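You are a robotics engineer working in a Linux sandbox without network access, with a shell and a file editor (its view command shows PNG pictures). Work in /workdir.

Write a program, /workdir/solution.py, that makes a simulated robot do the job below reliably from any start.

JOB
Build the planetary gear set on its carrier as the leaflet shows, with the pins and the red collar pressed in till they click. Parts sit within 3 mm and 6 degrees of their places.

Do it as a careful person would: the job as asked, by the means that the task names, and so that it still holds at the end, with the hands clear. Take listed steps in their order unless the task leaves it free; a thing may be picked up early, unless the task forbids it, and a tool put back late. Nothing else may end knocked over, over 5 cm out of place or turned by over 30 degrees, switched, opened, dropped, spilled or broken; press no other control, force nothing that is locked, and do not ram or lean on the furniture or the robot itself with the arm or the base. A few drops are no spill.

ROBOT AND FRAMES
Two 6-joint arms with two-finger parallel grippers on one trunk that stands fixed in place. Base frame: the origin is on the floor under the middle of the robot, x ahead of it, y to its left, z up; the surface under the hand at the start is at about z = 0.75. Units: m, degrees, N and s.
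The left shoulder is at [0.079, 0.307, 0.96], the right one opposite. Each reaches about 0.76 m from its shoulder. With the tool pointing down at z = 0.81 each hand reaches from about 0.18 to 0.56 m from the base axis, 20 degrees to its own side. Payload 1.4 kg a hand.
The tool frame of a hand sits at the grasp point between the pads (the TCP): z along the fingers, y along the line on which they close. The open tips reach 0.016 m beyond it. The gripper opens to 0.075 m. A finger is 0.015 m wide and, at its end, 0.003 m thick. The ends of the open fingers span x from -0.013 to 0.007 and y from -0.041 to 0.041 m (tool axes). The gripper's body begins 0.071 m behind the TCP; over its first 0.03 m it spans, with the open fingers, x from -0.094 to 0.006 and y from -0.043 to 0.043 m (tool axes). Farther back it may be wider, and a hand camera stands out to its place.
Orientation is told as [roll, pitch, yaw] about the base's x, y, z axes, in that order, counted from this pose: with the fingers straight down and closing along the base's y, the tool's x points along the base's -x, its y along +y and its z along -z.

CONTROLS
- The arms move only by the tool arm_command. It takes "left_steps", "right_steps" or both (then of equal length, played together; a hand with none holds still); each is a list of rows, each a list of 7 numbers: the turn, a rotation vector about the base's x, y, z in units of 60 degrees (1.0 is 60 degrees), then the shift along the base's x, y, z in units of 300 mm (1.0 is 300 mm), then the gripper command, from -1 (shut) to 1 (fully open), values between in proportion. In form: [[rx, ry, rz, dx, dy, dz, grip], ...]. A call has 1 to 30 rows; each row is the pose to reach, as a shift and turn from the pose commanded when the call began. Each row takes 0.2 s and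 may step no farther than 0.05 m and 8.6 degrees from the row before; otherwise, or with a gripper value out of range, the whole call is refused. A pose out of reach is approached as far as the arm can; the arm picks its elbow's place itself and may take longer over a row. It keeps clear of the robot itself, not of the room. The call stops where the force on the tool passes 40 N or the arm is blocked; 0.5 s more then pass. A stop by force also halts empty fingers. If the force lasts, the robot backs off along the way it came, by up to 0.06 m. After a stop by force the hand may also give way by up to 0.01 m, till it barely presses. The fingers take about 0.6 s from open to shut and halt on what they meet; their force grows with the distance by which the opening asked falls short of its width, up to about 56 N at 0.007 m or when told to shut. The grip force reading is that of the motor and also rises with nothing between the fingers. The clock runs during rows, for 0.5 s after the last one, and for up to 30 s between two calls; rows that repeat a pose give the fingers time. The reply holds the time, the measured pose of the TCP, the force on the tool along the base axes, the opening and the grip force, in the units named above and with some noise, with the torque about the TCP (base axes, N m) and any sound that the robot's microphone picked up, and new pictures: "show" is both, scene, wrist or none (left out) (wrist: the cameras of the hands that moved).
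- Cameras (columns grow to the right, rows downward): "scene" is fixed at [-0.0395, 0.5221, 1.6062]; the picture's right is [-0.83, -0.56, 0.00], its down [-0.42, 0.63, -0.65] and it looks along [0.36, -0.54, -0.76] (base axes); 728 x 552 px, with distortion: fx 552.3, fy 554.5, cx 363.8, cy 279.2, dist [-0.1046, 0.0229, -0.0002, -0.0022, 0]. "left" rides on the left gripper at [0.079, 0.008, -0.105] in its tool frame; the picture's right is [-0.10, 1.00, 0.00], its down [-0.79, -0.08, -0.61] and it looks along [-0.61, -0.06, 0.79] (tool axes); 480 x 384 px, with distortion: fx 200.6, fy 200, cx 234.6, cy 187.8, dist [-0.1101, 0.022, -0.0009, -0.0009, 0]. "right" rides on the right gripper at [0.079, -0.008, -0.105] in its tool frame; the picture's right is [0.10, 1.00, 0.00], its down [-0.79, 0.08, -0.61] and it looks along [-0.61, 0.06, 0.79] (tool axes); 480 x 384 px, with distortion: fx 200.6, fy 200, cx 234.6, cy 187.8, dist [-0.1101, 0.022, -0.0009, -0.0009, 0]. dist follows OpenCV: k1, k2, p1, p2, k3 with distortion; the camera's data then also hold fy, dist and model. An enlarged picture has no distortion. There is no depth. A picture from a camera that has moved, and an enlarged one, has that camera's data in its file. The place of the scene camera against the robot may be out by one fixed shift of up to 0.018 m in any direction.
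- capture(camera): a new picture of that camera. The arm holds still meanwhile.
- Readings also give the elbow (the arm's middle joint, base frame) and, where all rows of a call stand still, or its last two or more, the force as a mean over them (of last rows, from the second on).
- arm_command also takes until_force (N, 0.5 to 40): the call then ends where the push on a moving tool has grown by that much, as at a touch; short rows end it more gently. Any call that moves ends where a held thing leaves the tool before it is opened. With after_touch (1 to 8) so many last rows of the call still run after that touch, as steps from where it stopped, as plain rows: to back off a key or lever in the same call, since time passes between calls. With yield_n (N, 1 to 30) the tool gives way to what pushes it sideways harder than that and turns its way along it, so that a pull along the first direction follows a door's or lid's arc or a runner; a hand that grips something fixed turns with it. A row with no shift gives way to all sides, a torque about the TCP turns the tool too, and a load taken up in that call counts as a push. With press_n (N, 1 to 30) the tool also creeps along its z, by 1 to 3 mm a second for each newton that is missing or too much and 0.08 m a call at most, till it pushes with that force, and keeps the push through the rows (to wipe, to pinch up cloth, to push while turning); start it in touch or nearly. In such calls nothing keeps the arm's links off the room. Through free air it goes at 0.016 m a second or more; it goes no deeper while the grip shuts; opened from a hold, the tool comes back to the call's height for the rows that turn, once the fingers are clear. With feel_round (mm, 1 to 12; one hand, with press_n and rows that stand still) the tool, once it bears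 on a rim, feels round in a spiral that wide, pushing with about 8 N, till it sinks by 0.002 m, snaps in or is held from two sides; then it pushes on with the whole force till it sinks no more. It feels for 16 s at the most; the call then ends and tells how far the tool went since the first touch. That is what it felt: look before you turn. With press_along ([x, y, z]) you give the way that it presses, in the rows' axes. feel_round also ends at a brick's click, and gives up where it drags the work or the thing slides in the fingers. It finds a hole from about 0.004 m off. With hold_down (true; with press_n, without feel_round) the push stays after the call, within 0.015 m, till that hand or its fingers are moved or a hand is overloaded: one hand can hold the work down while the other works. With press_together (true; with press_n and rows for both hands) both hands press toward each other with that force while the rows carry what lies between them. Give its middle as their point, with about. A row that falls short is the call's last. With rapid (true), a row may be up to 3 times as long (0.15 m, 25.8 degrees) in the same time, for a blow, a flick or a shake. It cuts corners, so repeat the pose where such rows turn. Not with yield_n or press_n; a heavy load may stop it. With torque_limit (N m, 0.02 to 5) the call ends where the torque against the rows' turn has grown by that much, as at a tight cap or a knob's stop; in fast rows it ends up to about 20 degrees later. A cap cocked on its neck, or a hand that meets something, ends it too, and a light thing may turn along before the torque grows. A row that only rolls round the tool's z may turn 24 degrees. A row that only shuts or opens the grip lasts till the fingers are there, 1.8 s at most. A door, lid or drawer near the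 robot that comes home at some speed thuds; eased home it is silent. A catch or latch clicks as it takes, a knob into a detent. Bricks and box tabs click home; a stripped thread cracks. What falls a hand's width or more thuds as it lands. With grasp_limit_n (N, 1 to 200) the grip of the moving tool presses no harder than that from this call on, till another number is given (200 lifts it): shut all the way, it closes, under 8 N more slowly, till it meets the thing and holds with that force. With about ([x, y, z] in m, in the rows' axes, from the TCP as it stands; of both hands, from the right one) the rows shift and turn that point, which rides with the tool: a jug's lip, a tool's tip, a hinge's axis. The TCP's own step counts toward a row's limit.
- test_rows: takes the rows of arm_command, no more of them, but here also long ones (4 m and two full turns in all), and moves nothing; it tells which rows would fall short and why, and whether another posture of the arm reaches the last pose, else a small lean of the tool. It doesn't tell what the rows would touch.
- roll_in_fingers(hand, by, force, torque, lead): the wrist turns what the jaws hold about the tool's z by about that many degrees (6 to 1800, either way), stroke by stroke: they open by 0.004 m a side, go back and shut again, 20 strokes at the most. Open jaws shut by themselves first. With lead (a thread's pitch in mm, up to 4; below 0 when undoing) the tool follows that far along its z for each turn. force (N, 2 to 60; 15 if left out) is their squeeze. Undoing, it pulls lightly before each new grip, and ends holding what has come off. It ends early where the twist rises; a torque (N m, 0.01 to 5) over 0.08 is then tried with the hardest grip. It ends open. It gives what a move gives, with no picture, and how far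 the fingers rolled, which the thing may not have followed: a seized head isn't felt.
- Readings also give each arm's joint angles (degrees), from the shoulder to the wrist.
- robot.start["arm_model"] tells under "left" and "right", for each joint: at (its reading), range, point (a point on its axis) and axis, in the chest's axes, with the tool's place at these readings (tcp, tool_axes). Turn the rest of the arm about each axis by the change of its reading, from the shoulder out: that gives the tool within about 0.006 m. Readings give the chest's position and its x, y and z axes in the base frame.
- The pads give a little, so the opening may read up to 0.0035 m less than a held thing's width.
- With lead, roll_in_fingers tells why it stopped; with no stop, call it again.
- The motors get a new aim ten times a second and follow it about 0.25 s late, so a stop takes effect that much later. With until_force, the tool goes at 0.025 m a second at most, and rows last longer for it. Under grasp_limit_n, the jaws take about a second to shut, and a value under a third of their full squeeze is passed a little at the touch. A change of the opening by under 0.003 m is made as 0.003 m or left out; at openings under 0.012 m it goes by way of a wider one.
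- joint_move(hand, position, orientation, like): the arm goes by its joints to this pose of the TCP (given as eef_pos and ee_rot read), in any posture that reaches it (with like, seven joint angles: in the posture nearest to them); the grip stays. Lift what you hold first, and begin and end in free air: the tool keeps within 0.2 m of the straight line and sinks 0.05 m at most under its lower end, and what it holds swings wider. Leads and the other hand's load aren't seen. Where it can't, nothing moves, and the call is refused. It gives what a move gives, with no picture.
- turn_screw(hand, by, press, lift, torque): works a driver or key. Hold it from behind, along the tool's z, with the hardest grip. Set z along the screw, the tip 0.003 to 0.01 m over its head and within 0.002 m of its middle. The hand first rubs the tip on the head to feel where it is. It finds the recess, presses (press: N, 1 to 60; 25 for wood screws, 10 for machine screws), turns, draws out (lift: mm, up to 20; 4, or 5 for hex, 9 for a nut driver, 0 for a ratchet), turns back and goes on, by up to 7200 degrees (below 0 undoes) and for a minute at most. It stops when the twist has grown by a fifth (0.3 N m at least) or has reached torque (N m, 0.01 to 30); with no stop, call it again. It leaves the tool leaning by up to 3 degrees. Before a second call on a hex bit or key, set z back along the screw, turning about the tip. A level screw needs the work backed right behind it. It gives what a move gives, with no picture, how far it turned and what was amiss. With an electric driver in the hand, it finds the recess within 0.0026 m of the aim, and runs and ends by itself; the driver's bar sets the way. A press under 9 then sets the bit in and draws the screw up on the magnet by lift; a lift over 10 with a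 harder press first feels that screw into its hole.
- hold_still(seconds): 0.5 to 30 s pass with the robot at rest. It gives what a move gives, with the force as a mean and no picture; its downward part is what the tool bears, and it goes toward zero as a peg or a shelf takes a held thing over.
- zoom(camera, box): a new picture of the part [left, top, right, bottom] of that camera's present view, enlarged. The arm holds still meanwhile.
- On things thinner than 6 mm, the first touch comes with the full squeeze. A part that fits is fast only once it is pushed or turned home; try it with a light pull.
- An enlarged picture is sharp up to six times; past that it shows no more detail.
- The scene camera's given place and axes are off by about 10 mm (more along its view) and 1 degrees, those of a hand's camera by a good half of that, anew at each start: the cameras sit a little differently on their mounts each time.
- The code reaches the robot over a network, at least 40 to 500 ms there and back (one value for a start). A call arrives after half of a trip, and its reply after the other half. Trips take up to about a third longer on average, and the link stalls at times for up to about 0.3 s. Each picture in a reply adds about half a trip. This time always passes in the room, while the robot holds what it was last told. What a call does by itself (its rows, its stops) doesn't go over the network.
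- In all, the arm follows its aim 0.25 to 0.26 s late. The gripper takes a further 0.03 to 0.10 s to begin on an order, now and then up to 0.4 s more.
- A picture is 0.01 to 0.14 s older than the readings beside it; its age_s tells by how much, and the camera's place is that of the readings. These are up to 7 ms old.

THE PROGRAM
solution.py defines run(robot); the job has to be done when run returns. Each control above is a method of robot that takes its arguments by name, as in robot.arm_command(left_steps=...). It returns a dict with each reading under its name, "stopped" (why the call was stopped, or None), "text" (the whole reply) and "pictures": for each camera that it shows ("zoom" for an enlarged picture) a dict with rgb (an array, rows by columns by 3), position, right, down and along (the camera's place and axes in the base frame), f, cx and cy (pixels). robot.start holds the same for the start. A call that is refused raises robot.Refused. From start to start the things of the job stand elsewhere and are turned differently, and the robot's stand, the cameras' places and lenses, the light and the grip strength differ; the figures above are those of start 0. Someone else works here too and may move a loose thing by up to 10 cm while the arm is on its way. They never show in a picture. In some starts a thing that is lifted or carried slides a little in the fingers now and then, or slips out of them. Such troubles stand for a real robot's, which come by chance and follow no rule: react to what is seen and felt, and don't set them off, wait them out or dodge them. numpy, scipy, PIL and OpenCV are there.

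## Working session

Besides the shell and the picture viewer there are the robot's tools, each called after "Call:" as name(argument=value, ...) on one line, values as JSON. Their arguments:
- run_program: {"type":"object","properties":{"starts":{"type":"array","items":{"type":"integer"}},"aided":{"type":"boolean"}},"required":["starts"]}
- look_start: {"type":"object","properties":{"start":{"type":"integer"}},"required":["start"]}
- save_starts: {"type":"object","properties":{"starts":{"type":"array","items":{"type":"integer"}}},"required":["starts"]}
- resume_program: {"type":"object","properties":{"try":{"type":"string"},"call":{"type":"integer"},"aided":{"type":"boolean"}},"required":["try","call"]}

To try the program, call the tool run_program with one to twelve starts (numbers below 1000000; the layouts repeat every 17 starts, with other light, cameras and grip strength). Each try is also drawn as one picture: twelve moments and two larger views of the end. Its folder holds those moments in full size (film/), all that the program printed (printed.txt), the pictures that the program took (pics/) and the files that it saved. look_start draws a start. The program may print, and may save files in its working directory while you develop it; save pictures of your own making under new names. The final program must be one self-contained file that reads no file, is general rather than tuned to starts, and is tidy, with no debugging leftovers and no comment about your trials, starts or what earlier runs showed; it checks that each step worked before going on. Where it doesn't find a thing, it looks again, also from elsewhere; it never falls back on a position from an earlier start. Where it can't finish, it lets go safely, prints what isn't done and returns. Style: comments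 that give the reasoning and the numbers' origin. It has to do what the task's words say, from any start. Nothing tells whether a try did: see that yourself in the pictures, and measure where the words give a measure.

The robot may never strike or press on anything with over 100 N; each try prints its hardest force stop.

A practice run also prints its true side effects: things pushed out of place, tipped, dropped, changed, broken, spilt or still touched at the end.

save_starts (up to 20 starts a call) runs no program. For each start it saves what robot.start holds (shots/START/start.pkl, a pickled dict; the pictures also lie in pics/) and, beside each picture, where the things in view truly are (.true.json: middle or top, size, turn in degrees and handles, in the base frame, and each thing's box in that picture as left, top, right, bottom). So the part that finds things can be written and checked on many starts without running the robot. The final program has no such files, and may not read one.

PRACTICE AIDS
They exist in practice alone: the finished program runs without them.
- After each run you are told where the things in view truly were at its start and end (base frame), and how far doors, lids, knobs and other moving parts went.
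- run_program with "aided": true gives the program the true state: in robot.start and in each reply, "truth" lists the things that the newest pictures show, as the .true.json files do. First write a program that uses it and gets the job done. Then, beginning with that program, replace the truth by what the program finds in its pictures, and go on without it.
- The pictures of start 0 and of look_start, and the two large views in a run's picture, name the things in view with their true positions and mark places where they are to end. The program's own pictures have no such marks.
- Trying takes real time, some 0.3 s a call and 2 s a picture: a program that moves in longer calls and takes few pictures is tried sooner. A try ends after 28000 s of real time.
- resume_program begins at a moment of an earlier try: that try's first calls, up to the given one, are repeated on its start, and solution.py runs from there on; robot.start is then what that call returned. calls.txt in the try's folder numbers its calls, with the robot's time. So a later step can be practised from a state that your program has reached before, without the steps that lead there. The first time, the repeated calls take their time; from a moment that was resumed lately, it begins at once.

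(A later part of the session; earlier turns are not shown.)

```bash
cd /workdir && cat src/m3*.py src/m4*.py
```

```text
# -------------------------------------------------------------------- vision
#
# A thing is known by its edges. Each row of an edge table holds a point, the edge's direction
# there, the way from its inner to its outer side, and the mix of red, green and blue in which the
# inner side is the brighter one (all zero where that depends on the background).

LIGHT = np.array([1, 1, 1]) / 3
WARM = np.array([0.7, 0.3, -1.0])           # brass and yellow against steel
RED = np.array([1.0, -0.8, -0.2])
EITHER = np.zeros(3)


def project(lens, seen):
    """Pixels of points given in the camera's axes."""
    depth = np.maximum(seen[..., 2], 1.0)
    x, y = seen[..., 0] / depth, seen[..., 1] / depth
    if lens.get('dist') is not None:
        k1, k2, p1, p2, k3 = lens['dist']
        r = np.minimum(x * x + y * y, 4)    # the polynomial means nothing outside the picture
        gain = 1 + r * (k1 + r * (k2 + r * k3))
        x, y = (x * gain + 2 * p1 * x * y + p2 * (r + 2 * x * x),
                y * gain + p1 * (r + 2 * y * y) + 2 * p2 * x * y)
    return np.stack([lens['f'] * x + lens['cx'], lens.get('fy', lens['f']) * y + lens['cy']], -1)


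class View:
    """A picture of a hand's camera. Its pose follows that hand's present calibration."""

    def __init__(self, picture, hand, target):
        self.lens, self.hand, self.target = picture, hand, target
        self.q, self.gap = hand.q.copy(), hand.gap
        self.rgb = cv2.GaussianBlur(picture['rgb'].astype(np.float32), (0, 0), 0.7)
        self.refresh()

    def refresh(self):
        self.tool = self.hand.tool(self.q)
        self.pose = self.hand.camera(self.q)
        self.eye, self.to_camera = place_of(self.pose), inv(self.pose)

    def pixels(self, points):
        return project(self.lens, apply(self.to_camera, points))

    def inside(self, pixels, border=3):
        size = np.array(self.rgb.shape[1::-1])
        return ((pixels >= border) & (pixels < size - border)).all(-1)

    def behind_fingers(self, points, margin=1.0):
        """Which points a finger hides. Each is a wedge, bounded by five planes in tool axes."""
        points, eye = apply(inv(self.tool), points), place_of(self.hand.mount())
        hidden = False
        for side in (-1, 1):
            normals = np.array([X, Z, [-1, 0, 1.1], -side * Y, [0, side, 0.28]])
            offsets = np.array([6.5, 16, 24, -self.gap / 2, self.gap / 2 + 7.5]) + margin
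            slack, rate = offsets - points @ normals.T, (eye - points) @ normals.T
            hit = slack / np.where(abs(rate) < 1e-9, 1e-9, rate)
            enter = np.where(rate < 0, hit, 0).max(-1).clip(0)
            hidden = hidden | (enter < np.where(rate >= 0, hit, 1).min(-1).clip(max=1))
        return hidden

    def sample(self, pixels):
        grid = pixels.astype(np.float32).reshape(len(pixels), -1, 2)
        colours = cv2.remap(self.rgb, grid, None, cv2.INTER_LINEAR, borderMode=cv2.BORDER_REPLICATE)
        return colours.reshape(pixels.shape[:-1] + (3,))


def edge_rows(points, along, outward, colour):
    return np.hstack([np.broadcast_to(part, points.shape)
                      for part in (points, along, outward, colour)])


def arc(radius, z, count, colour, centre=(0, 0), span=(0, 2 * np.pi)):
    angle = span[0] + (np.arange(count) + 0.5) / count * (span[1] - span[0])
    return edge_rows(radius * heading(angle) + [centre[0], centre[1], z],
                     heading(angle + np.pi / 2), heading(angle), colour)


def segment(a, b, count, outward, colour):
    a, b = np.array(a, float), np.array(b, float)
    share = (np.arange(count)[:, None] + 0.5) / count
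    return edge_rows(a + share * (b - a), unit(b - a), outward, colour)


def flanks(radius, low, high, count, eye, colour):
    """The two outlines of a cylinder round the z axis."""
    bearing = np.arctan2(eye[1], eye[0])
    half = np.arccos(min(1, radius / max(norm(eye[:2]), 1e-6)))
    count = int(count * norm(unit(eye)[:2]) + 0.5)
    return np.vstack([segment(radius * out + low * Z, radius * out + high * Z, count, out, colour)
                      for out in heading(bearing + np.array([-half, half]))])


def bore(radius, top, chamfer, count, eye, centre=(0, 0)):
    """The dark mouth of a bore: the foot of its chamfer where that shows, else the rim."""
    foot = arc(radius, top - chamfer, count, -LIGHT, centre)
    shows = ((Z - foot[:, 6:9]) * (eye - foot[:, :3])).sum(1) > 0
    return np.where(shows[:, None], foot, arc(radius + chamfer, top, count, -LIGHT, centre))


def silhouette(profile, count, eye, colour):
    """Outline of a turned, convex body; profile lists its (radius, z) corners from the bottom up.
    A corner is on the outline where one face beside it is turned to the eye and the other not."""
    faces = unit(np.diff([(0, profile[0][1]), *profile, (0, profile[-1][1])], axis=0))
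    parts = []
    for k, (radius, z) in enumerate(profile):
        rim = arc(radius, z, count, colour)
        below, above = (rim[:, 6:9] * dz - Z * dr for dr, dz in faces[k:k + 2])
        ray = eye - rim[:, :3]
        rim[:, 6:9] = unit(below + above)
        parts.append(rim[(below * ray).sum(1) * (above * ray).sum(1) < 0])
        if k and profile[k - 1][0] == radius:
            low = profile[k - 1][1]
            parts.append(flanks(radius, low, z, int((z - low) / 2), eye, colour))
    return np.vstack(parts)


def behind_cylinder(points, eye, radius, low, high):
    """Which points a cylinder round the z axis hides from the eye."""
    ray = eye - points
    ends = np.sort((np.array([low, high]) - points[..., 2:]) / (ray[..., 2:] + 1e-9)).clip(0, 1)
    nearest = -(points * ray)[..., :2].sum(-1) / (norm(ray[..., :2]) ** 2 + 1e-9)
    nearest = nearest.clip(ends[..., 0], ends[..., 1])[..., None]
    return (ends[..., 1] > ends[..., 0]) & (norm((points + nearest * ray)[..., :2]) < radius)


def trace(view, edges, pose, reach):
    """Looks across each edge for the nearest clear step in the picture.
    Gives the pixels found, the edges' normals there and the steps' strength from 0 to 1."""
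    pixel = view.pixels(apply(pose, edges[:, :3]))
    along = unit(view.pixels(apply(pose, edges[:, :3] + 0.1 * edges[:, 3:6])) - pixel)
    outward = view.pixels(apply(pose, edges[:, :3] + 0.1 * edges[:, 6:9])) - pixel
    normal = along[:, ::-1] * [1, -1]
    normal *= np.where((normal * outward).sum(1) < 0, -1, 1)[:, None]
    offsets = np.arange(-reach - 1, reach + 1.01, 0.5)
    across = pixel[:, None] + offsets[:, None] * normal[:, None]
    profile = sum(view.sample(across + k * along[:, None]) for k in (-1, 0, 1)) / 3
    steps, offsets = profile[:, :-2] - profile[:, 2:], offsets[1:-1]
    step = np.where(edges[:, 9:].any(1)[:, None], (steps * edges[:, None, 9:]).sum(2),
                    norm(steps) / np.sqrt(3))
    peak = (step[:, 1:-1] >= step[:, :-2]) & (step[:, 1:-1] > step[:, 2:])
    merit = peak * np.sqrt(step[:, 1:-1].clip(0)) * np.exp(-(offsets[1:-1] / reach) ** 2 / 1.3)
    best, row = merit.argmax(1) + 1, np.arange(len(edges))
    a, b, c = step[row, best - 1], step[row, best], step[row, best + 1]
    offset = offsets[best] + 0.25 * (a - c) / np.minimum(a - 2 * b + c, -1e-6)
    # Steps under 2 grey levels a pixel are grain; from 10 on they count in full.
    strength = np.where(merit.max(1) > 0, ((b - 2) / 8).clip(0, 1), 0)
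    return pixel + offset[:, None] * normal, normal, strength


class Fit:
    """A pose found in a picture. support is the share of the visible edges that agree with it."""

    def __init__(self, view, pose, edges, agree):
        self.view, self.pose, self.edges, self.agree = view, pose, edges, agree
        self.seen = view.to_camera @ pose   # which a later calibration leaves unchanged
        self.support = agree.sum() / max(len(agree), 12)


def belief_of(shifts, turns, frame=np.eye(4)):
    """Weights of a pose that may be off by these mm and degrees along and about a frame's axes."""
    doubt = np.r_[np.ones(3) * shifts, np.ones(3) * turns * DEG]
    axes = np.kron(np.eye(2), frame[:3, :3]) / doubt
    return axes @ axes.T


def refine(view, outline, pose, belief, prior=None, reaches=(6, 4, 3, 2, 2)):
    """Moves a pose until the edges that outline(pose) gives lie on the picture's, while belief
    draws it to the prior pose. Blur and glare shift all edges of one colour in or out by some
    tenths of a millimetre, so that swell is fitted too."""
    prior, swell = pose if prior is None else prior, np.zeros(3)
    belief = block_diag(belief, np.eye(3) / 0.25 ** 2)
    detail = view.lens['f'] / norm(place_of(pose) - view.eye)          # pixels to a millimetre
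    for reach in np.rint(np.array(reaches) * max(1, detail / 3)):
        plain = outline(pose)
        if len(plain) < 6:
            return Fit(view, pose, plain, np.zeros(len(plain)))
        kind = np.eye(3)[np.rint(plain[:, 9:].sum(1)).astype(int)]
        edges = plain.copy()
        for step in range(3):
            edges[:, :3] = plain[:, :3] + (kind @ swell)[:, None] * plain[:, 6:9]
            if step == 0:
                found, normal, strength = trace(view, edges, pose, reach)
            points = apply(pose, edges[:, :3])
            pixel = view.pixels(points)
            miss = ((found - pixel) * normal).sum(1)
            slope = np.stack([((view.pixels(points + 0.01 * e) - pixel) * normal).sum(1) / 0.01
                              for e in (X, Y, Z)], 1)
            outward = (slope @ pose[:3, :3] * edges[:, 6:9]).sum(1)
            slope = np.c_[slope, np.cross(points - place_of(pose), slope), kind * outward[:, None]]
            # Neighbouring points err alike, so each counts as good to one pixel only.
            weighted = slope.T * strength / (1 + (miss / (0.3 * reach)) ** 2)
            pull = weighted @ miss + belief @ np.r_[change(pose, prior), -swell]
            update = np.linalg.solve(weighted @ slope + belief, pull)
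            pose, swell = moved(pose, update[:6]), swell + update[6:]
        agree = strength * (abs(miss) < max(1, 0.35 * detail))
    return Fit(view, pose, edges, agree)


def search(view, outline, poses, reach, level=False, count=1):
    """Slides the edges of each pose up to reach across the picture, in a level plane or in one
    that faces the camera. Gives the best places as (score from 0 to 1, pose)."""
    tables = [outline(pose) for pose in poses]
    if min(map(len, tables)) < 6:
        return []
    middle = apply(poses[0], tables[0][:, :3]).mean(0)
    normal = Z if level else unit(view.eye - middle)
    first = X if level else unit(np.cross(view.pose[:3, 1], normal))
    axes = np.array([first, np.cross(normal, first)])
    cell = max(0.4, reach / 190)

    def flatten(points):
        ray = points - view.eye
        onto = view.eye + ray * ((middle - view.eye) @ normal / (ray @ normal))[:, None]
        return (onto - middle) @ axes.T / cell

    half = int(max(abs(flatten(apply(T, E[:, :3]))).max() for T, E in zip(poses, tables))) + 2
    span = int(reach / cell)
    ticks = np.arange(-span - half, span + half + 1) * cell
    pixels = view.pixels(middle + np.stack(np.meshgrid(ticks, ticks), -1) @ axes)
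    patch = cv2.GaussianBlur(view.sample(pixels), (0, 0), 1.3)
    seen = view.inside(pixels)[..., None]
    fields, scores = {}, []
    for pose, edges in zip(poses, tables):
        spot = flatten(apply(pose, edges[:, :3]))
        across = unit(flatten(apply(pose, edges[:, :3] + 0.1 * edges[:, 3:6])) - spot)[:, ::-1]
        across *= [1, -1]
        outward = flatten(apply(pose, edges[:, :3] + 0.1 * edges[:, 6:9])) - spot
        across *= -np.sign((across * outward).sum(1))[:, None]
        score = 0
        for colour in np.unique(edges[:, 9:], axis=0):
            signed, rows = colour.any(), (edges[:, 9:] == colour).all(1)
            if tuple(colour) not in fields:
                grey = patch @ (colour if signed else LIGHT).astype(np.float32)
                slope = np.dstack([cv2.Sobel(grey, -1, 1, 0), cv2.Sobel(grey, -1, 0, 1)])
                slope *= seen / (norm(slope)[..., None] + 16)   # strong and faint edges count alike
                fields[tuple(colour)] = slope if signed else doubled(slope)
            kernel = np.zeros((2 * half + 1, 2 * half + 1, 2), np.float32)
            column, row = (spot[rows].round().astype(int) + half).T
            np.add.at(kernel, (row, column), across[rows] if signed else doubled(across[rows]))
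            score = score + cv2.matchTemplate(fields[tuple(colour)], kernel, cv2.TM_CCORR)
        scores.append(score / len(edges))
    best, which, found = np.max(scores, 0), np.argmax(scores, 0), []
    for _ in range(count):
        row, column = np.unravel_index(best.argmax(), best.shape)
        offset = (np.array([column, row]) - span) * cell @ axes
        found.append((best[row, column], shift(offset) @ poses[which[row, column]]))
        cv2.circle(best, (int(column), int(row)), int(min(reach / 4, 12) / cell), -1.0, -1)
    return found


def doubled(v):
    """Vectors at twice their angle, which makes opposite slopes the same."""
    x, y = v[..., 0], v[..., 1]
    return np.stack([x * x - y * y, 2 * x * y], -1) / (norm(v)[..., None] + 1e-6)


# --------------------------------------------------------------------- parts
#
# Sizes are those of the set, measured in enlarged pictures. The gears have module 2.5, with 12,
# 16 and 40 teeth. A part's frame has z along its axis and its origin in the lower face; that of
# the carrier lies in the top of the disc.

DISC = 32.0                                 # top of the carrier's disc above the bench
ORBIT = 35.0                                # from the post to each pin: half of 2.5 * (12 + 16)
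HOLES = ORBIT * heading(np.arange(4) * np.pi / 2)


class Shape:
    """A kind of part.

    edges(eye, up) gives its edge table, solids the cylinders (radius, from z, to z) that enclose
    it, and teeth their number with the radius and height of a circle that runs over their ends.
    width is what the fingers close on, and grip how far above its lower face their tips go.
    """

    def __init__(self, name, edges, solids, width=0, grip=0, teeth=None, hollow=0):
        self.name, self.edges, self.solids = name, edges, solids
        self.width, self.grip, self.teeth, self.hollow = width, grip, teeth, hollow
        self.radius, self.height = solids[0][0], solids[-1][2]

    def seen_from(self, eye, pose):
        return self.edges(apply(inv(pose), eye), pose[2, :3])


def carrier_edges(eye, up):
    notch, parts = 4.47 * DEG, []
    for angle in np.arange(16) * np.pi / 8:
        land = (angle + notch + 0.01, angle + np.pi / 8 - notch - 0.01)
        parts += [arc(63.6, 0, 5, LIGHT, span=land),
                  arc(60, 0, 3, LIGHT, span=(angle - notch + 0.015, angle + notch - 0.015))]
        for side in (-1, 1):
            out = heading(angle + side * notch)
            parts.append(segment(60.6 * out, 63 * out, 2, side * np.cross(out, Z), LIGHT))
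    flat = np.vstack(parts + [arc(7, 0, 20, -LIGHT, hole) for hole in HOLES])
    return np.vstack([flat[~behind_cylinder(flat[:, :3], eye, 9, 0.5, 36)],
                      arc(4.8, 35.1, 24, LIGHT), flanks(8, 3, 22, 10, eye, EITHER),
                      flanks(6, 28, 33, 3, eye, EITHER)])


def pin_edges(eye, up):
    """The light comes from above: it shows a standing pin's end, and a lying pin's upper side."""
    profile = [(5.4, 0), (6, 0.6), (6, 34.5), (4.5, 36)]
    socket = arc(2.1, 36, 12 * (unit(eye - 36 * Z)[2] > 0.5), -LIGHT)
    if abs(up[2]) > 0.7:
        face = arc(*profile[-1 if up[2] > 0 else 0], 24, LIGHT)
        edges = silhouette(profile, 24, eye, EITHER)
        return np.vstack([edges[abs(edges[:, 2] - face[0, 2]) > 0.1], face, socket])
    edges = [flanks(6, 2, 34, 12, eye, LIGHT), socket]
    for (radius, z), out in zip(profile, (-Z, -Z, Z, Z)):
        facing = unit(eye - z * Z) @ out
        # The rim of an end shows until the chamfer hides it; that of the chamfer shows as a step
        # only from along the pin.
        if facing > -0.5 if radius < 6 else abs(facing) > 0.75 or facing <= -0.5:
            rim = arc(radius, z, 32, LIGHT)
            rim = rim[(rim[:, 6:9] @ up > 0.2) & (rim[:, 6:9] @ unit(eye * [1, 1, 0]) > 0.2)]
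            beyond = unit(out - 0.7 * np.sign(facing) * rim[:, 6:9])
            edges.append(edge_rows(rim[:, :3], rim[:, 3:6], beyond, LIGHT))
    return np.vstack(edges)


def socket_end(view, pose):
    """Which end of a pin has the socket that the leaflet shows on top: 1 for the upper end of this
    pose, -1 for the other, 0 if neither faces the camera. The plain end is evenly grey."""
    facing = unit(view.eye - apply(pose, 18 * Z)) @ pose[:3, 2]
    face = np.vstack([arc(radius, 36 * (facing > 0), 8 * radius, LIGHT) for radius in (1, 2, 3)])
    grey = np.log(view.sample(view.pixels(apply(pose, face[:, :3]))).mean(-1) + 20)
    dbg.log('socket', facing, grey.std())  #D
    return 0 if abs(facing) < 0.5 else np.sign(facing) * np.sign(grey.std() - 0.045)


def bearing_edges(eye, up):
    return np.vstack([arc(16.3, 4, 48, LIGHT), bore(8.2, 4, 0.4, 28, eye)])


def sun_edges(eye, up):
    root = arc(16.75, 16.9, 48, LIGHT)
    return np.vstack([root[~behind_cylinder(root[:, :3], eye, 13, 17, 22)],
                      arc(8.1, 22, 32, -LIGHT)])


def pinion_edges(eye, up):
    return np.vstack([arc(11.75, 20, 48, LIGHT), bore(6.1, 20, 1, 32, eye)])


def ring_edges(eye, up):
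    return np.vstack([arc(59, 20, 100, EITHER), arc(53.4, 20, 100, -LIGHT)])


def star_edges(eye, up):
    parts = [arc(13.6, 5, 32, -LIGHT)]
    for k, hole in enumerate(HOLES):
        angle = k * np.pi / 2
        parts += [arc(6.6, 5, 16, -LIGHT, hole),
                  arc(11, 5, 14, LIGHT, hole, (angle - np.pi / 2, angle + np.pi / 2))]
    return np.vstack(parts)


def collar_edges(eye, up):
    return silhouette([(16.5, 0), (18, 1.5), (18, 10.5), (16.5, 12)], 56, eye, RED)


CARRIER = Shape('carrier', carrier_edges, [(64, -DISC, 0), (8, 0, 26), (6, 26, 35)])
PIN = Shape('pin', pin_edges, [(6, 0, 36)], width=12, grip=16)
BEARING = Shape('bearing', bearing_edges, [(16.5, 0, 4)], width=33, grip=-3)
SUN = Shape('centre gear', sun_edges, [(22, 0, 17), (12.4, 17, 22)], width=43, grip=3,
            teeth=(16, 18.5, 16.5))
PINION = Shape('pinion', pinion_edges, [(16.5, 0, 20)], width=32, grip=6, teeth=(12, 13.5, 19.5))
RING = Shape('ring gear', ring_edges, [(59, 0, 20)], width=11.5, grip=4,
             teeth=(40, 51.5, 19.5), hollow=47.5)
STAR = Shape('star plate', star_edges, [(46, 0, 5)], width=40, grip=-3)
COLLAR = Shape('collar', collar_edges, [(18, 0, 12)], width=36, grip=2)


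class Part:
    def __init__(self, shape, pose):
        self.shape, self.pose = shape, pose
        self.seat = None                    # its place on the carrier, once it is in it
        self.studied_by = None              # the side whose camera has had a close look at it
        self.failures = []                  # tool poses in which a grasp has failed

    @property
    def middle(self):
        return apply(self.pose, self.shape.height / 2 * Z)

    @property
    def stands(self):
        return self.pose[2, 2] > 0.8

    @property
    def lies(self):
        return abs(self.pose[2, 2]) < 0.6

    def flipped(self):
        return self.pose @ shift(self.shape.height * Z) @ spin(0, np.pi)

    def rims(self):
        """For each solid, points round its two ends."""
        return [apply(self.pose, np.vstack([arc(radius, z, 24, EITHER)[:, :3] for z in ends]))
                for radius, *ends in self.shape.solids]

    def hides(self, points, eye):
        back = inv(self.pose)
        points, eye = apply(back, points), apply(back, eye)
        hidden = np.any([behind_cylinder(points, eye, radius + 0.6, low + 0.5, high - 0.5)
                         for radius, low, high in self.shape.solids], 0)
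        shares = ((np.array([0, self.shape.height]) - points[:, 2:]) / (eye - points)[:, 2:]).clip(0)
        crossings = points[:, None] + shares[..., None] * (eye - points)[:, None]
        return hidden & (norm(crossings[..., :2]).max(1) >= self.shape.hollow)


def hand_hull(opening, camera):
    """Points on the outside of a hand, in tool axes: fingers, body, wrist and camera."""
    depth = np.r_[16:-9:-6, -16:-72:-11]
    stations = [-71, -39, -24, -4, 16]
    back = np.interp(depth, stations, [-94, -75, -50, -26, -6])
    thick = np.interp(depth, stations, [20, 20, 14, 7, 3])
    points = [(x, side * (opening / 2 + y), z)
              for z, x_back, y_out in zip(depth, back, thick)
              for x in np.linspace(x_back, 6, int((6 - x_back) / (7 if z > -9 else 14)) + 2)
              for y in (0, y_out * (1 if x > -30 else 0.4)) for side in (-1, 1)]
    points += [(x, y, z) for x in np.linspace(-94, 6, 6) for y in np.linspace(-48, 48, 6)
               for z in (-71, -101)]
    points += [(-44 + 45 * np.cos(a), 45 * np.sin(a), z)
               for a in np.arange(8) * np.pi / 4 for z in (-135, -175, -215, -255)]
    cube = np.stack(np.meshgrid(*[[-14, 0, 14]] * 3), -1).reshape(-1, 3)
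    return np.vstack([points, apply(camera, cube - 8 * Z)])
```

```bash
cd /workdir && cat src/m5*.py src/m6*.py src/m7*.py
```

```text
# --------------------------------------------------------------------- bench

PLATFORM = np.array([185.0, 440.0, 875.0])  # front, half width and top of the robot's own plate
LOW, TRAY = 22.0, 6.0                       # height of racks and loose things; of the tray's plate
TALL, SLOPE = 290.0, 2.3                    # the leaflet's stand: its height, and rise over run


def behind_platform(points, eye):
    """Which points on the bench the robot's plate hides from an eye above it."""
    share = (PLATFORM[2] - points[..., 2:]) / np.maximum(eye[..., 2:] - points[..., 2:], 1)
    crossing = points + share.clip(0, 1) * (eye - points)
    return ((np.minimum(crossing[..., 0], points[..., 0] + 25) < PLATFORM[0])
            & (abs(crossing[..., 1]) < PLATFORM[1]))


def disc(radius):
    return cv2.getStructuringElement(cv2.MORPH_ELLIPSE, (2 * radius + 1,) * 2)


def regions(view):
    """Splits a picture at its edges. Gives a picture of how blue each pixel is, and for each large
    region its mask and how mottled it is; both in logarithms, which exposure leaves alone."""
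    log = np.log(cv2.GaussianBlur(view.rgb, (0, 0), 1.3) + 20)
    slope = norm(np.dstack([cv2.Sobel(log, -1, 1, 0), cv2.Sobel(log, -1, 0, 1)])) / 8
    labels, _ = ndimage.label(ndimage.binary_opening(slope < 0.04, iterations=2))
    core = labels * (ndimage.distance_transform_edt(labels > 0) > 8)
    grey = log.mean(-1)
    band = abs(cv2.GaussianBlur(grey, (0, 0), 2) - cv2.GaussianBlur(grey, (0, 0), 4))
    large = np.flatnonzero(np.bincount(core.ravel())[1:] > 400) + 1
    return log[..., 2] - log[..., 0], [(labels == k, np.median(band[core == k])) for k in large]


class Bench:
    """The parts that are known, and a map of the heights of everything else."""
    CELL = 2.0

    def __init__(self):
        x, y = np.meshgrid(np.arange(-100, 1000, self.CELL), np.arange(-720, 780, self.CELL),
                           indexing='ij')
        self.spots = np.dstack([x, y, np.full_like(x, TABLE)])
        self.parts = []
        # Until the bench has been seen, all of it counts as crowded, and its back as tall.
        self.clutter = np.clip((x - 490) * SLOPE, 70, TALL).astype(np.float32)
        self.bare = np.zeros(x.shape, bool)
        self.paper = np.zeros(x.shape, bool)
        self.seen = np.zeros(x.shape, bool)

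    def of_kind(self, shape):
        return [part for part in self.parts if part.shape is shape]

    def cells(self, points):
        index = np.rint((points[..., :2] - self.spots[0, 0, :2]) / self.CELL).astype(int)
        return tuple(np.moveaxis(index.clip(0, np.array(self.bare.shape) - 1), -1, 0))

    def footprint(self, points):
        mask = np.zeros(self.bare.shape, np.uint8)
        corners = np.stack(self.cells(points)[::-1], -1).astype(np.int32)
        return cv2.fillConvexPoly(mask, cv2.convexHull(corners), 1) > 0

    def take_in(self, views):
        """Marks what the pictures of one camera show as bare mat and as paper. The mat is mottled
        (0.0035 and more) and paper is not (under 0.002); floor and wood are mottled too, but
        less blue by 0.2 and more."""
        split = [regions(view) for view in views]
        tint = np.percentile(np.concatenate([blue[mask] for blue, found in split
                                             for mask, mottle in found if mottle > 0.0028]), 85)
        for view, (blue, found) in zip(views, split):
            kinds = np.ones(blue.shape, np.uint8)
            for mask, mottle in found:
                if mottle < 0.0022 and view.rgb[mask].mean() > 90:
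                    kinds[mask] = 2
                elif mottle > 0.0028 and abs(np.median(blue[mask]) - tint) < 0.09:
                    kinds[mask & (abs(blue - tint) < 0.17)] = 3
            pixels = view.pixels(self.spots).astype(np.float32)
            kinds = cv2.remap(kinds, pixels, None, cv2.INTER_NEAREST)
            self.seen |= kinds > 0
            self.paper |= kinds == 2
            self.bare |= kinds == 3

    def map_clutter(self):
        """Whatever no picture shows as bare, and is no known part, stands on the bench. Sheets of
        paper lean back from their near edge."""
        taken = ~self.bare
        for part in self.parts:
            if part.shape not in (BEARING, STAR):       # these two lie on a tray, which stays
                mask = self.footprint(np.vstack(part.rims())).astype(np.uint8)
                taken &= cv2.dilate(mask, disc(5)) == 0
        taken = cv2.morphologyEx(taken.astype(np.uint8), cv2.MORPH_OPEN, disc(3)) > 0
        sheets = cv2.morphologyEx((self.paper & taken).astype(np.uint8), cv2.MORPH_CLOSE, disc(6))
        sheets = cv2.morphologyEx(sheets, cv2.MORPH_OPEN, disc(12))
        sheets = cv2.morphologyEx(sheets, cv2.MORPH_CLOSE, np.ones((1, 75), np.uint8))  # drawings
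        sheets = (cv2.dilate(sheets, disc(7)) > 0) & taken
        sheets |= ~self.seen & (self.clutter > 70)
        sheets = ndimage.binary_propagation(sheets, np.outer([0, 1, 1], [0, 1, 0]), taken)
        # The near edge is taken over a width of 120 mm, since a stand's sides are upright.
        behind = np.cumsum(ndimage.maximum_filter1d(sheets, 61), 0) * self.CELL
        self.clutter = np.where(sheets, (behind * SLOPE).clip(LOW, TALL), taken * LOW)
        self.clutter = self.clutter.astype(np.float32)
        for part in self.parts:
            if part.shape in (BEARING, STAR):
                near = norm(self.spots - part.middle) < part.shape.radius + 45
                self.clutter[near & (self.clutter == LOW)] = TRAY

    def relief(self, without=(), margin=2):
        """A function that tells how far points are above whatever lies within margin of them."""
        height = self.clutter + np.float32(TABLE)
        for part in self.parts:
            if part not in without:
                for rim in part.rims():
                    mask = self.footprint(rim)
                    height[mask] = np.maximum(height[mask], rim[:, 2].max())
        height[(abs(self.spots[..., :2]) < PLATFORM[:2]).all(-1)] = PLATFORM[2]
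        height = cv2.dilate(height, disc(int(margin / self.CELL)))
        return lambda points: points[..., 2] - height[self.cells(points)]

    def hidden(self, view, points, without):
        hidden = view.behind_fingers(points) | ~view.inside(view.pixels(points))
        for part in self.parts:
            if part not in without and len(points) and norm(part.middle - points[0]) < 220:
                hidden |= part.hides(points, view.eye)
        return hidden

    def outline(self, view, shape, without=()):
        """A function that gives the edges of a shape which this view would show at a pose."""
        def visible(pose):
            edges = shape.seen_from(view.eye, pose)
            return edges[~self.hidden(view, apply(pose, edges[:, :3]), without)]
        return visible

    def teeth(self, view, shape, pose, without=()):
        """Gives how clearly a gear's teeth show, from 0 to 1, and its pose turned so that one of
        them points along x. Their ends are brighter than the gaps, which makes a wave."""
        count, radius, z = shape.teeth
        angle = np.arange(count * 8) * np.pi / (4 * count)
        points = apply(pose, radius * heading(angle) + z * Z)
        grey = np.log(view.sample(view.pixels(points)).mean(-1) + 20)
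        wave = grey - ndimage.uniform_filter1d(grey, 8, mode='wrap')
        wave *= ~ndimage.maximum_filter1d(self.hidden(view, points, without), 8, mode='wrap')
        phase = wave @ np.exp(1j * count * angle)
        clarity = abs(phase) / np.sqrt((wave @ wave + 0.05) * max(np.count_nonzero(wave), 32) / 2)
        return clarity, pose @ spin(2, np.angle(phase) / count)


# ------------------------------------------------------ moving over the bench

def grid(*axes):
    """All combinations of the values, as one flat array for each axis."""
    return [values.ravel() for values in np.meshgrid(*axes, indexing='ij')]


class Worker(Hand):
    """A hand that knows the bench and what it is holding."""

    def __init__(self, robot, side, bench):
        super().__init__(robot, side)
        self.bench = bench
        self.outward = np.sign(self.chain.base[1])

    def bearing(self, point):
        return np.arctan2(*(point - self.chain.base)[1::-1])

    def hull(self, opening=None):
        points = hand_hull(self.gap if opening is None else opening, self.mount())
        if self.held:
            points = np.vstack([points, *Part(self.held.shape, self.in_hand).rims()])
        return points

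    def raised(self, q, height):
        """Joint angles with the tool lifted to this height, as nearly as the arm can."""
        T = self.tool(q)
        q = self.joints(shift(max(0, height - T[2, 3]) * Z) @ T)
        low = self.chain.low + 2 * DEG
        low[2] = 16 * DEG
        return np.clip(q, low, self.chain.high - 2 * DEG)

    def travel(self, goal):
        """Goes to a pose by the joints, over everything in the way but no higher than need be,
        so that a part that is lost hasn't far to fall."""
        above, hull = self.bench.relief([self.held], margin=10), self.hull()
        ends = np.array([self.q, self.joints(goal)])
        lowest, best = self.tool(ends)[:, 2, 3].min(), None
        for height in lowest + np.r_[0:100:10, 100:301:25]:
            first, last = (self.raised(q, height) for q in ends)
            across = np.linspace(first, last, int(abs(last - first).max() / (2 * DEG)) + 2)
            room = above(apply(self.tool(across), hull)).min()
            if best is None or room > best[0] + 1:
                best = room, across
            if room >= 10:
                break
        self.follow([*best[1][::3], best[1][-1], ends[1]])
        if self.stopped:
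            raise Trouble('the %s hand was stopped: %s' % (self.side, self.stopped))

    def park(self):
        goal = tool_pose([270, 430 * self.outward, 970], 30 * DEG * self.outward, 15 * DEG)
        if norm(place_of(goal) - place_of(self.tool())) > 40:
            self.travel(goal)

    def viewpoints(self, point, distance, sides=(Z,)):
        """Free poses from which the camera sees a point ahead of the fingers; first those that
        are near, and that look from one of these sides."""
        yaw, lean, side, stretch = grid(np.arange(-120, 121, 20) * DEG, np.arange(-10, 56, 8) * DEG,
                                        [-0.4, 0, 0.4], [1, 1.25, 1.6, 2])
        T = tool_pose(np.zeros(3), yaw + self.bearing(point), lean)
        # 0.45 up in the picture is midway between its upper border and the fingertips.
        ray = unit(np.c_[side, np.full_like(side, -0.45), np.ones_like(side)])
        seen = apply(self.mount(), ray * (distance * stretch)[:, None])
        T[:, :3, 3] = point - np.einsum('nij,nj->ni', T[:, :3, :3], seen)
        eye = place_of(T @ self.mount())
        usable = (self.leeway(T) > 4 * DEG) & ~behind_platform(point, eye - 40 * X)
        T, eye, stretch, side = T[usable], eye[usable], stretch[usable], side[usable]
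        above = self.bench.relief([self.held], margin=16)
        sight = point + np.linspace(0.25, 1, 8)[:, None] * (eye - point)[:, None]
        free = above(apply(T, self.hull())).min(1) > 20
        askew = np.arccos((unit(eye - point) @ np.transpose(sides)).max(1).clip(max=1))
        cost = (askew / (22 * DEG)) ** 2 + 5 * np.log(stretch)
        cost += abs(side) + norm(self.joints(T) - self.q) / 2 + 10 * (above(sight).min(1) < -10)
        return T[free][np.argsort(cost[free])]

    def inspect(self, point, radius, distance, choice=0, sides=(Z,)):
        """Goes to where a point is seen well and takes a picture; None if there is no such place.
        A higher choice looks from another side."""
        poses = self.viewpoints(point, distance, sides)
        if not len(poses):
            return None
        self.travel(spread_out(poses[:60], self.joints(poses[:60]), choice + 1)[-1])
        return self.look(point, radius)


def spread_out(things, places, count):
    """The first thing, and then each time the one farthest from those already chosen."""
    chosen = [0]
    while len(chosen) < count:
        chosen.append(norm(places[:, None] - places[chosen]).min(1).argmax())
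    return things[chosen]


# ------------------------------------------------------- survey and calibration

# How many of each there are, in the order in which they are told apart: the later ones have
# plain outlines that pieces of the earlier ones share.
SET = {RING: 1, STAR: 1, SUN: 1, COLLAR: 1, PINION: 4, BEARING: 1, PIN: 4}


def on_bench(place, yaw=0.0, height=0.0):
    return upright([place[0], place[1], TABLE + height], yaw)


def resting_poses(shape, place):
    """The ways in which a part may lie at a place."""
    if shape is PIN:
        lying = shift(6 * Z) @ spin(1, np.pi / 2) @ shift(-18 * Z)
        return [on_bench(place, yaw) @ lying for yaw in np.arange(0, 180, 12) * DEG]
    if shape is STAR:
        return [on_bench(place, yaw, 9) for yaw in np.arange(0, 90, 6) * DEG]
    return [on_bench(place, 0, 9 if shape is BEARING else 0)]


def resting_belief(shape, reach):
    """Thin parts lie on rails, or aslant beside one; the others flat on the bench."""
    if shape in (BEARING, STAR):
        return belief_of([reach, reach, 6], 12)
    return belief_of([reach, reach, 2], [1.5, 1.5, 12])


def examine(bench, view, shape, pose, belief, without=(), prior=None):
    """Fits a shape near a pose; None unless the picture bears it out."""
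    fit = refine(view, bench.outline(view, shape, without), pose, belief, prior)
    dbg.LAST = fit  #D
    fit.share = fit.agree.sum() / len(shape.seen_from(view.eye, fit.pose))
    clarity = 1
    if shape.teeth:
        clarity, fit.pose = bench.teeth(view, shape, fit.pose, without)
    # The ring is dark on a dark mat, so it is known mainly by its teeth.
    needed = 0.25 if shape is RING else 0.55
    return fit if fit.support > needed and fit.share > needed / 2 and clarity > 0.48 else None


def locate(bench, view, part, poses, reach, belief):
    """Finds a known part within reach of one of these poses, of which the first is expected."""
    found = search(view, bench.outline(view, part.shape, [part]), poses, reach)
    return examine(bench, view, part.shape, found[0][1], belief, [part], poses[0]) if found else None


def discover(bench, shape, views, reach):
    """Adds the parts of this kind that the pictures show and that are not known yet."""
    fits = []
    for view in views:
        found = search(view, lambda pose: shape.seen_from(view.eye, pose),
                       resting_poses(shape, view.target), reach, level=True, count=SET[shape] + 1)
        for score, pose in found:
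            if score > (0.25 if shape.teeth else 0.5 if shape is STAR else 0.68):
                fit = examine(bench, view, shape, pose, resting_belief(shape, 5), bench.parts)
                if fit and (shape.teeth or fit.share > 0.6):
                    fits.append(fit)
    for fit in sorted(fits, key=lambda fit: -fit.share):
        part = Part(shape, fit.pose)
        known = any(norm((other.middle - part.middle)[:2]) < max(other.shape.radius, 10) + 2
                    for other in bench.parts)
        drawn = bench.clutter[bench.cells(part.middle)] > 3 * LOW and not bench.bare[
            norm(bench.spots - part.middle) < shape.radius + 20].any()
        if not known and not drawn and len(bench.of_kind(shape)) < SET[shape]:
            bench.parts.append(part)


def sweep(hand, offset=0):
    """Overlapping pictures of this hand's half of the bench, as far as either arm reaches."""
    views = []
    rows = (70, 230, 390) if hand.outward > 0 else (-90, -240, -390)
    for k, y in enumerate(rows):
        for x in (260, 410, 560, 710)[::(-1) ** k]:
            view = hand.inspect(np.array([x - offset, y + offset, TABLE + 10]), 120, 300)
            if view:
                views.append(view)
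    hand.park()
    return views


def find_carrier(bench, view, place, reach, yaws):
    outline = bench.outline(view, CARRIER, bench.parts)
    poses = [on_bench(place, yaw, DISC) for yaw in yaws]
    fits = [refine(view, outline, pose, belief_of(30, 6), reaches=(10, 6, 4, 3, 2, 2))
            for score, pose in search(view, outline, poses, reach, level=True) if score > 0.2]
    return fits[0] if fits and fits[0].support > 0.6 and len(fits[0].edges) > 120 else None


def calibrate(hands, fits, carrier):
    """Sets the hands' errors and the carrier's place so that all pictures show it there, level."""
    # Likely sizes of the errors, from the task's description of arms and cameras.
    likely = np.r_[[0.7 * DEG] * 3, [3 * DEG] * 3, [10] * 3, [6] * 3, [0.5 * DEG] * 3, [0.3] * 3]
    noise = np.r_[[0.5] * 3, [0.2 * DEG] * 3]

    def misses(x):
        pose, out = on_bench(x[:2], x[2] * DEG, DISC), [x[3:]]
        for hand, scaled in zip(hands, x[3:].reshape(len(hands), -1)):
            own = [fit for fit in fits if fit.view.hand is hand]
            cameras = hand.camera(np.reshape([fit.view.q for fit in own], (-1, 6)), scaled * likely)
            out += [change(pose, camera @ fit.seen) / noise for camera, fit in zip(cameras, own)]
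        return np.concatenate(out)

    start = np.concatenate([carrier.pose[:2, 3], [yaw_of(carrier.pose) / DEG]]
                           + [hand.errors / likely for hand in hands])
    result = least_squares(misses, start, loss='soft_l1', f_scale=2, max_nfev=25)
    carrier.pose = on_bench(result.x[:2], result.x[2] * DEG, DISC)
    for hand, scaled in zip(hands, result.x[3:].reshape(len(hands), -1)):
        hand.errors = scaled * likely


def set_up(hands, bench, carrier):
    """Each hand looks at the carrier from well spread postures and is calibrated on it."""
    fits = []
    for hand in hands:
        poses = hand.viewpoints(place_of(carrier.pose), 220)
        poses = poses[:max(12, len(poses) * 2 // 3)]
        for k, pose in enumerate(spread_out(poses, hand.joints(poses), 8)):
            hand.travel(pose)
            view = hand.look(place_of(carrier.pose), 85 if k else 105)
            yaws = yaw_of(carrier.pose) + np.arange(-8, 9, 4) * DEG
            fit = find_carrier(bench, view, place_of(carrier.pose), 50, yaws)
            if fit:
                fits.append(fit)
                if k in (0, 3):
                    calibrate(hands, fits, carrier)
        calibrate(hands, fits, carrier)
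        hand.park()


def survey(hands, bench):
    """Finds the carrier, calibrates the hands on it, and then finds the parts. Gives the carrier."""
    views, fits = [], []
    for hand in hands:
        hand.park()
    for offset in (0, 75):
        for hand in hands:
            views += sweep(hand, offset)
        fits = [find_carrier(bench, view, view.target, 130, np.arange(-45, 45, 7.5) * DEG)
                for view in views if abs(view.target[1]) < 260]
        fits = [fit for fit in fits if fit]
        if fits:
            break
    else:
        raise Trouble('the carrier was not found')
    best = max(fits, key=lambda fit: fit.agree.sum()).pose
    carrier = Part(CARRIER, on_bench(place_of(best), yaw_of(best), DISC))
    bench.parts.append(carrier)
    set_up(hands, bench, carrier)
    for view in views:
        view.refresh()
    for hand in hands:
        bench.take_in([view for view in views if view.hand is hand])
    bench.map_clutter()
    for shape in SET:
        discover(bench, shape, views, 170)
    bench.map_clutter()
    return carrier
```

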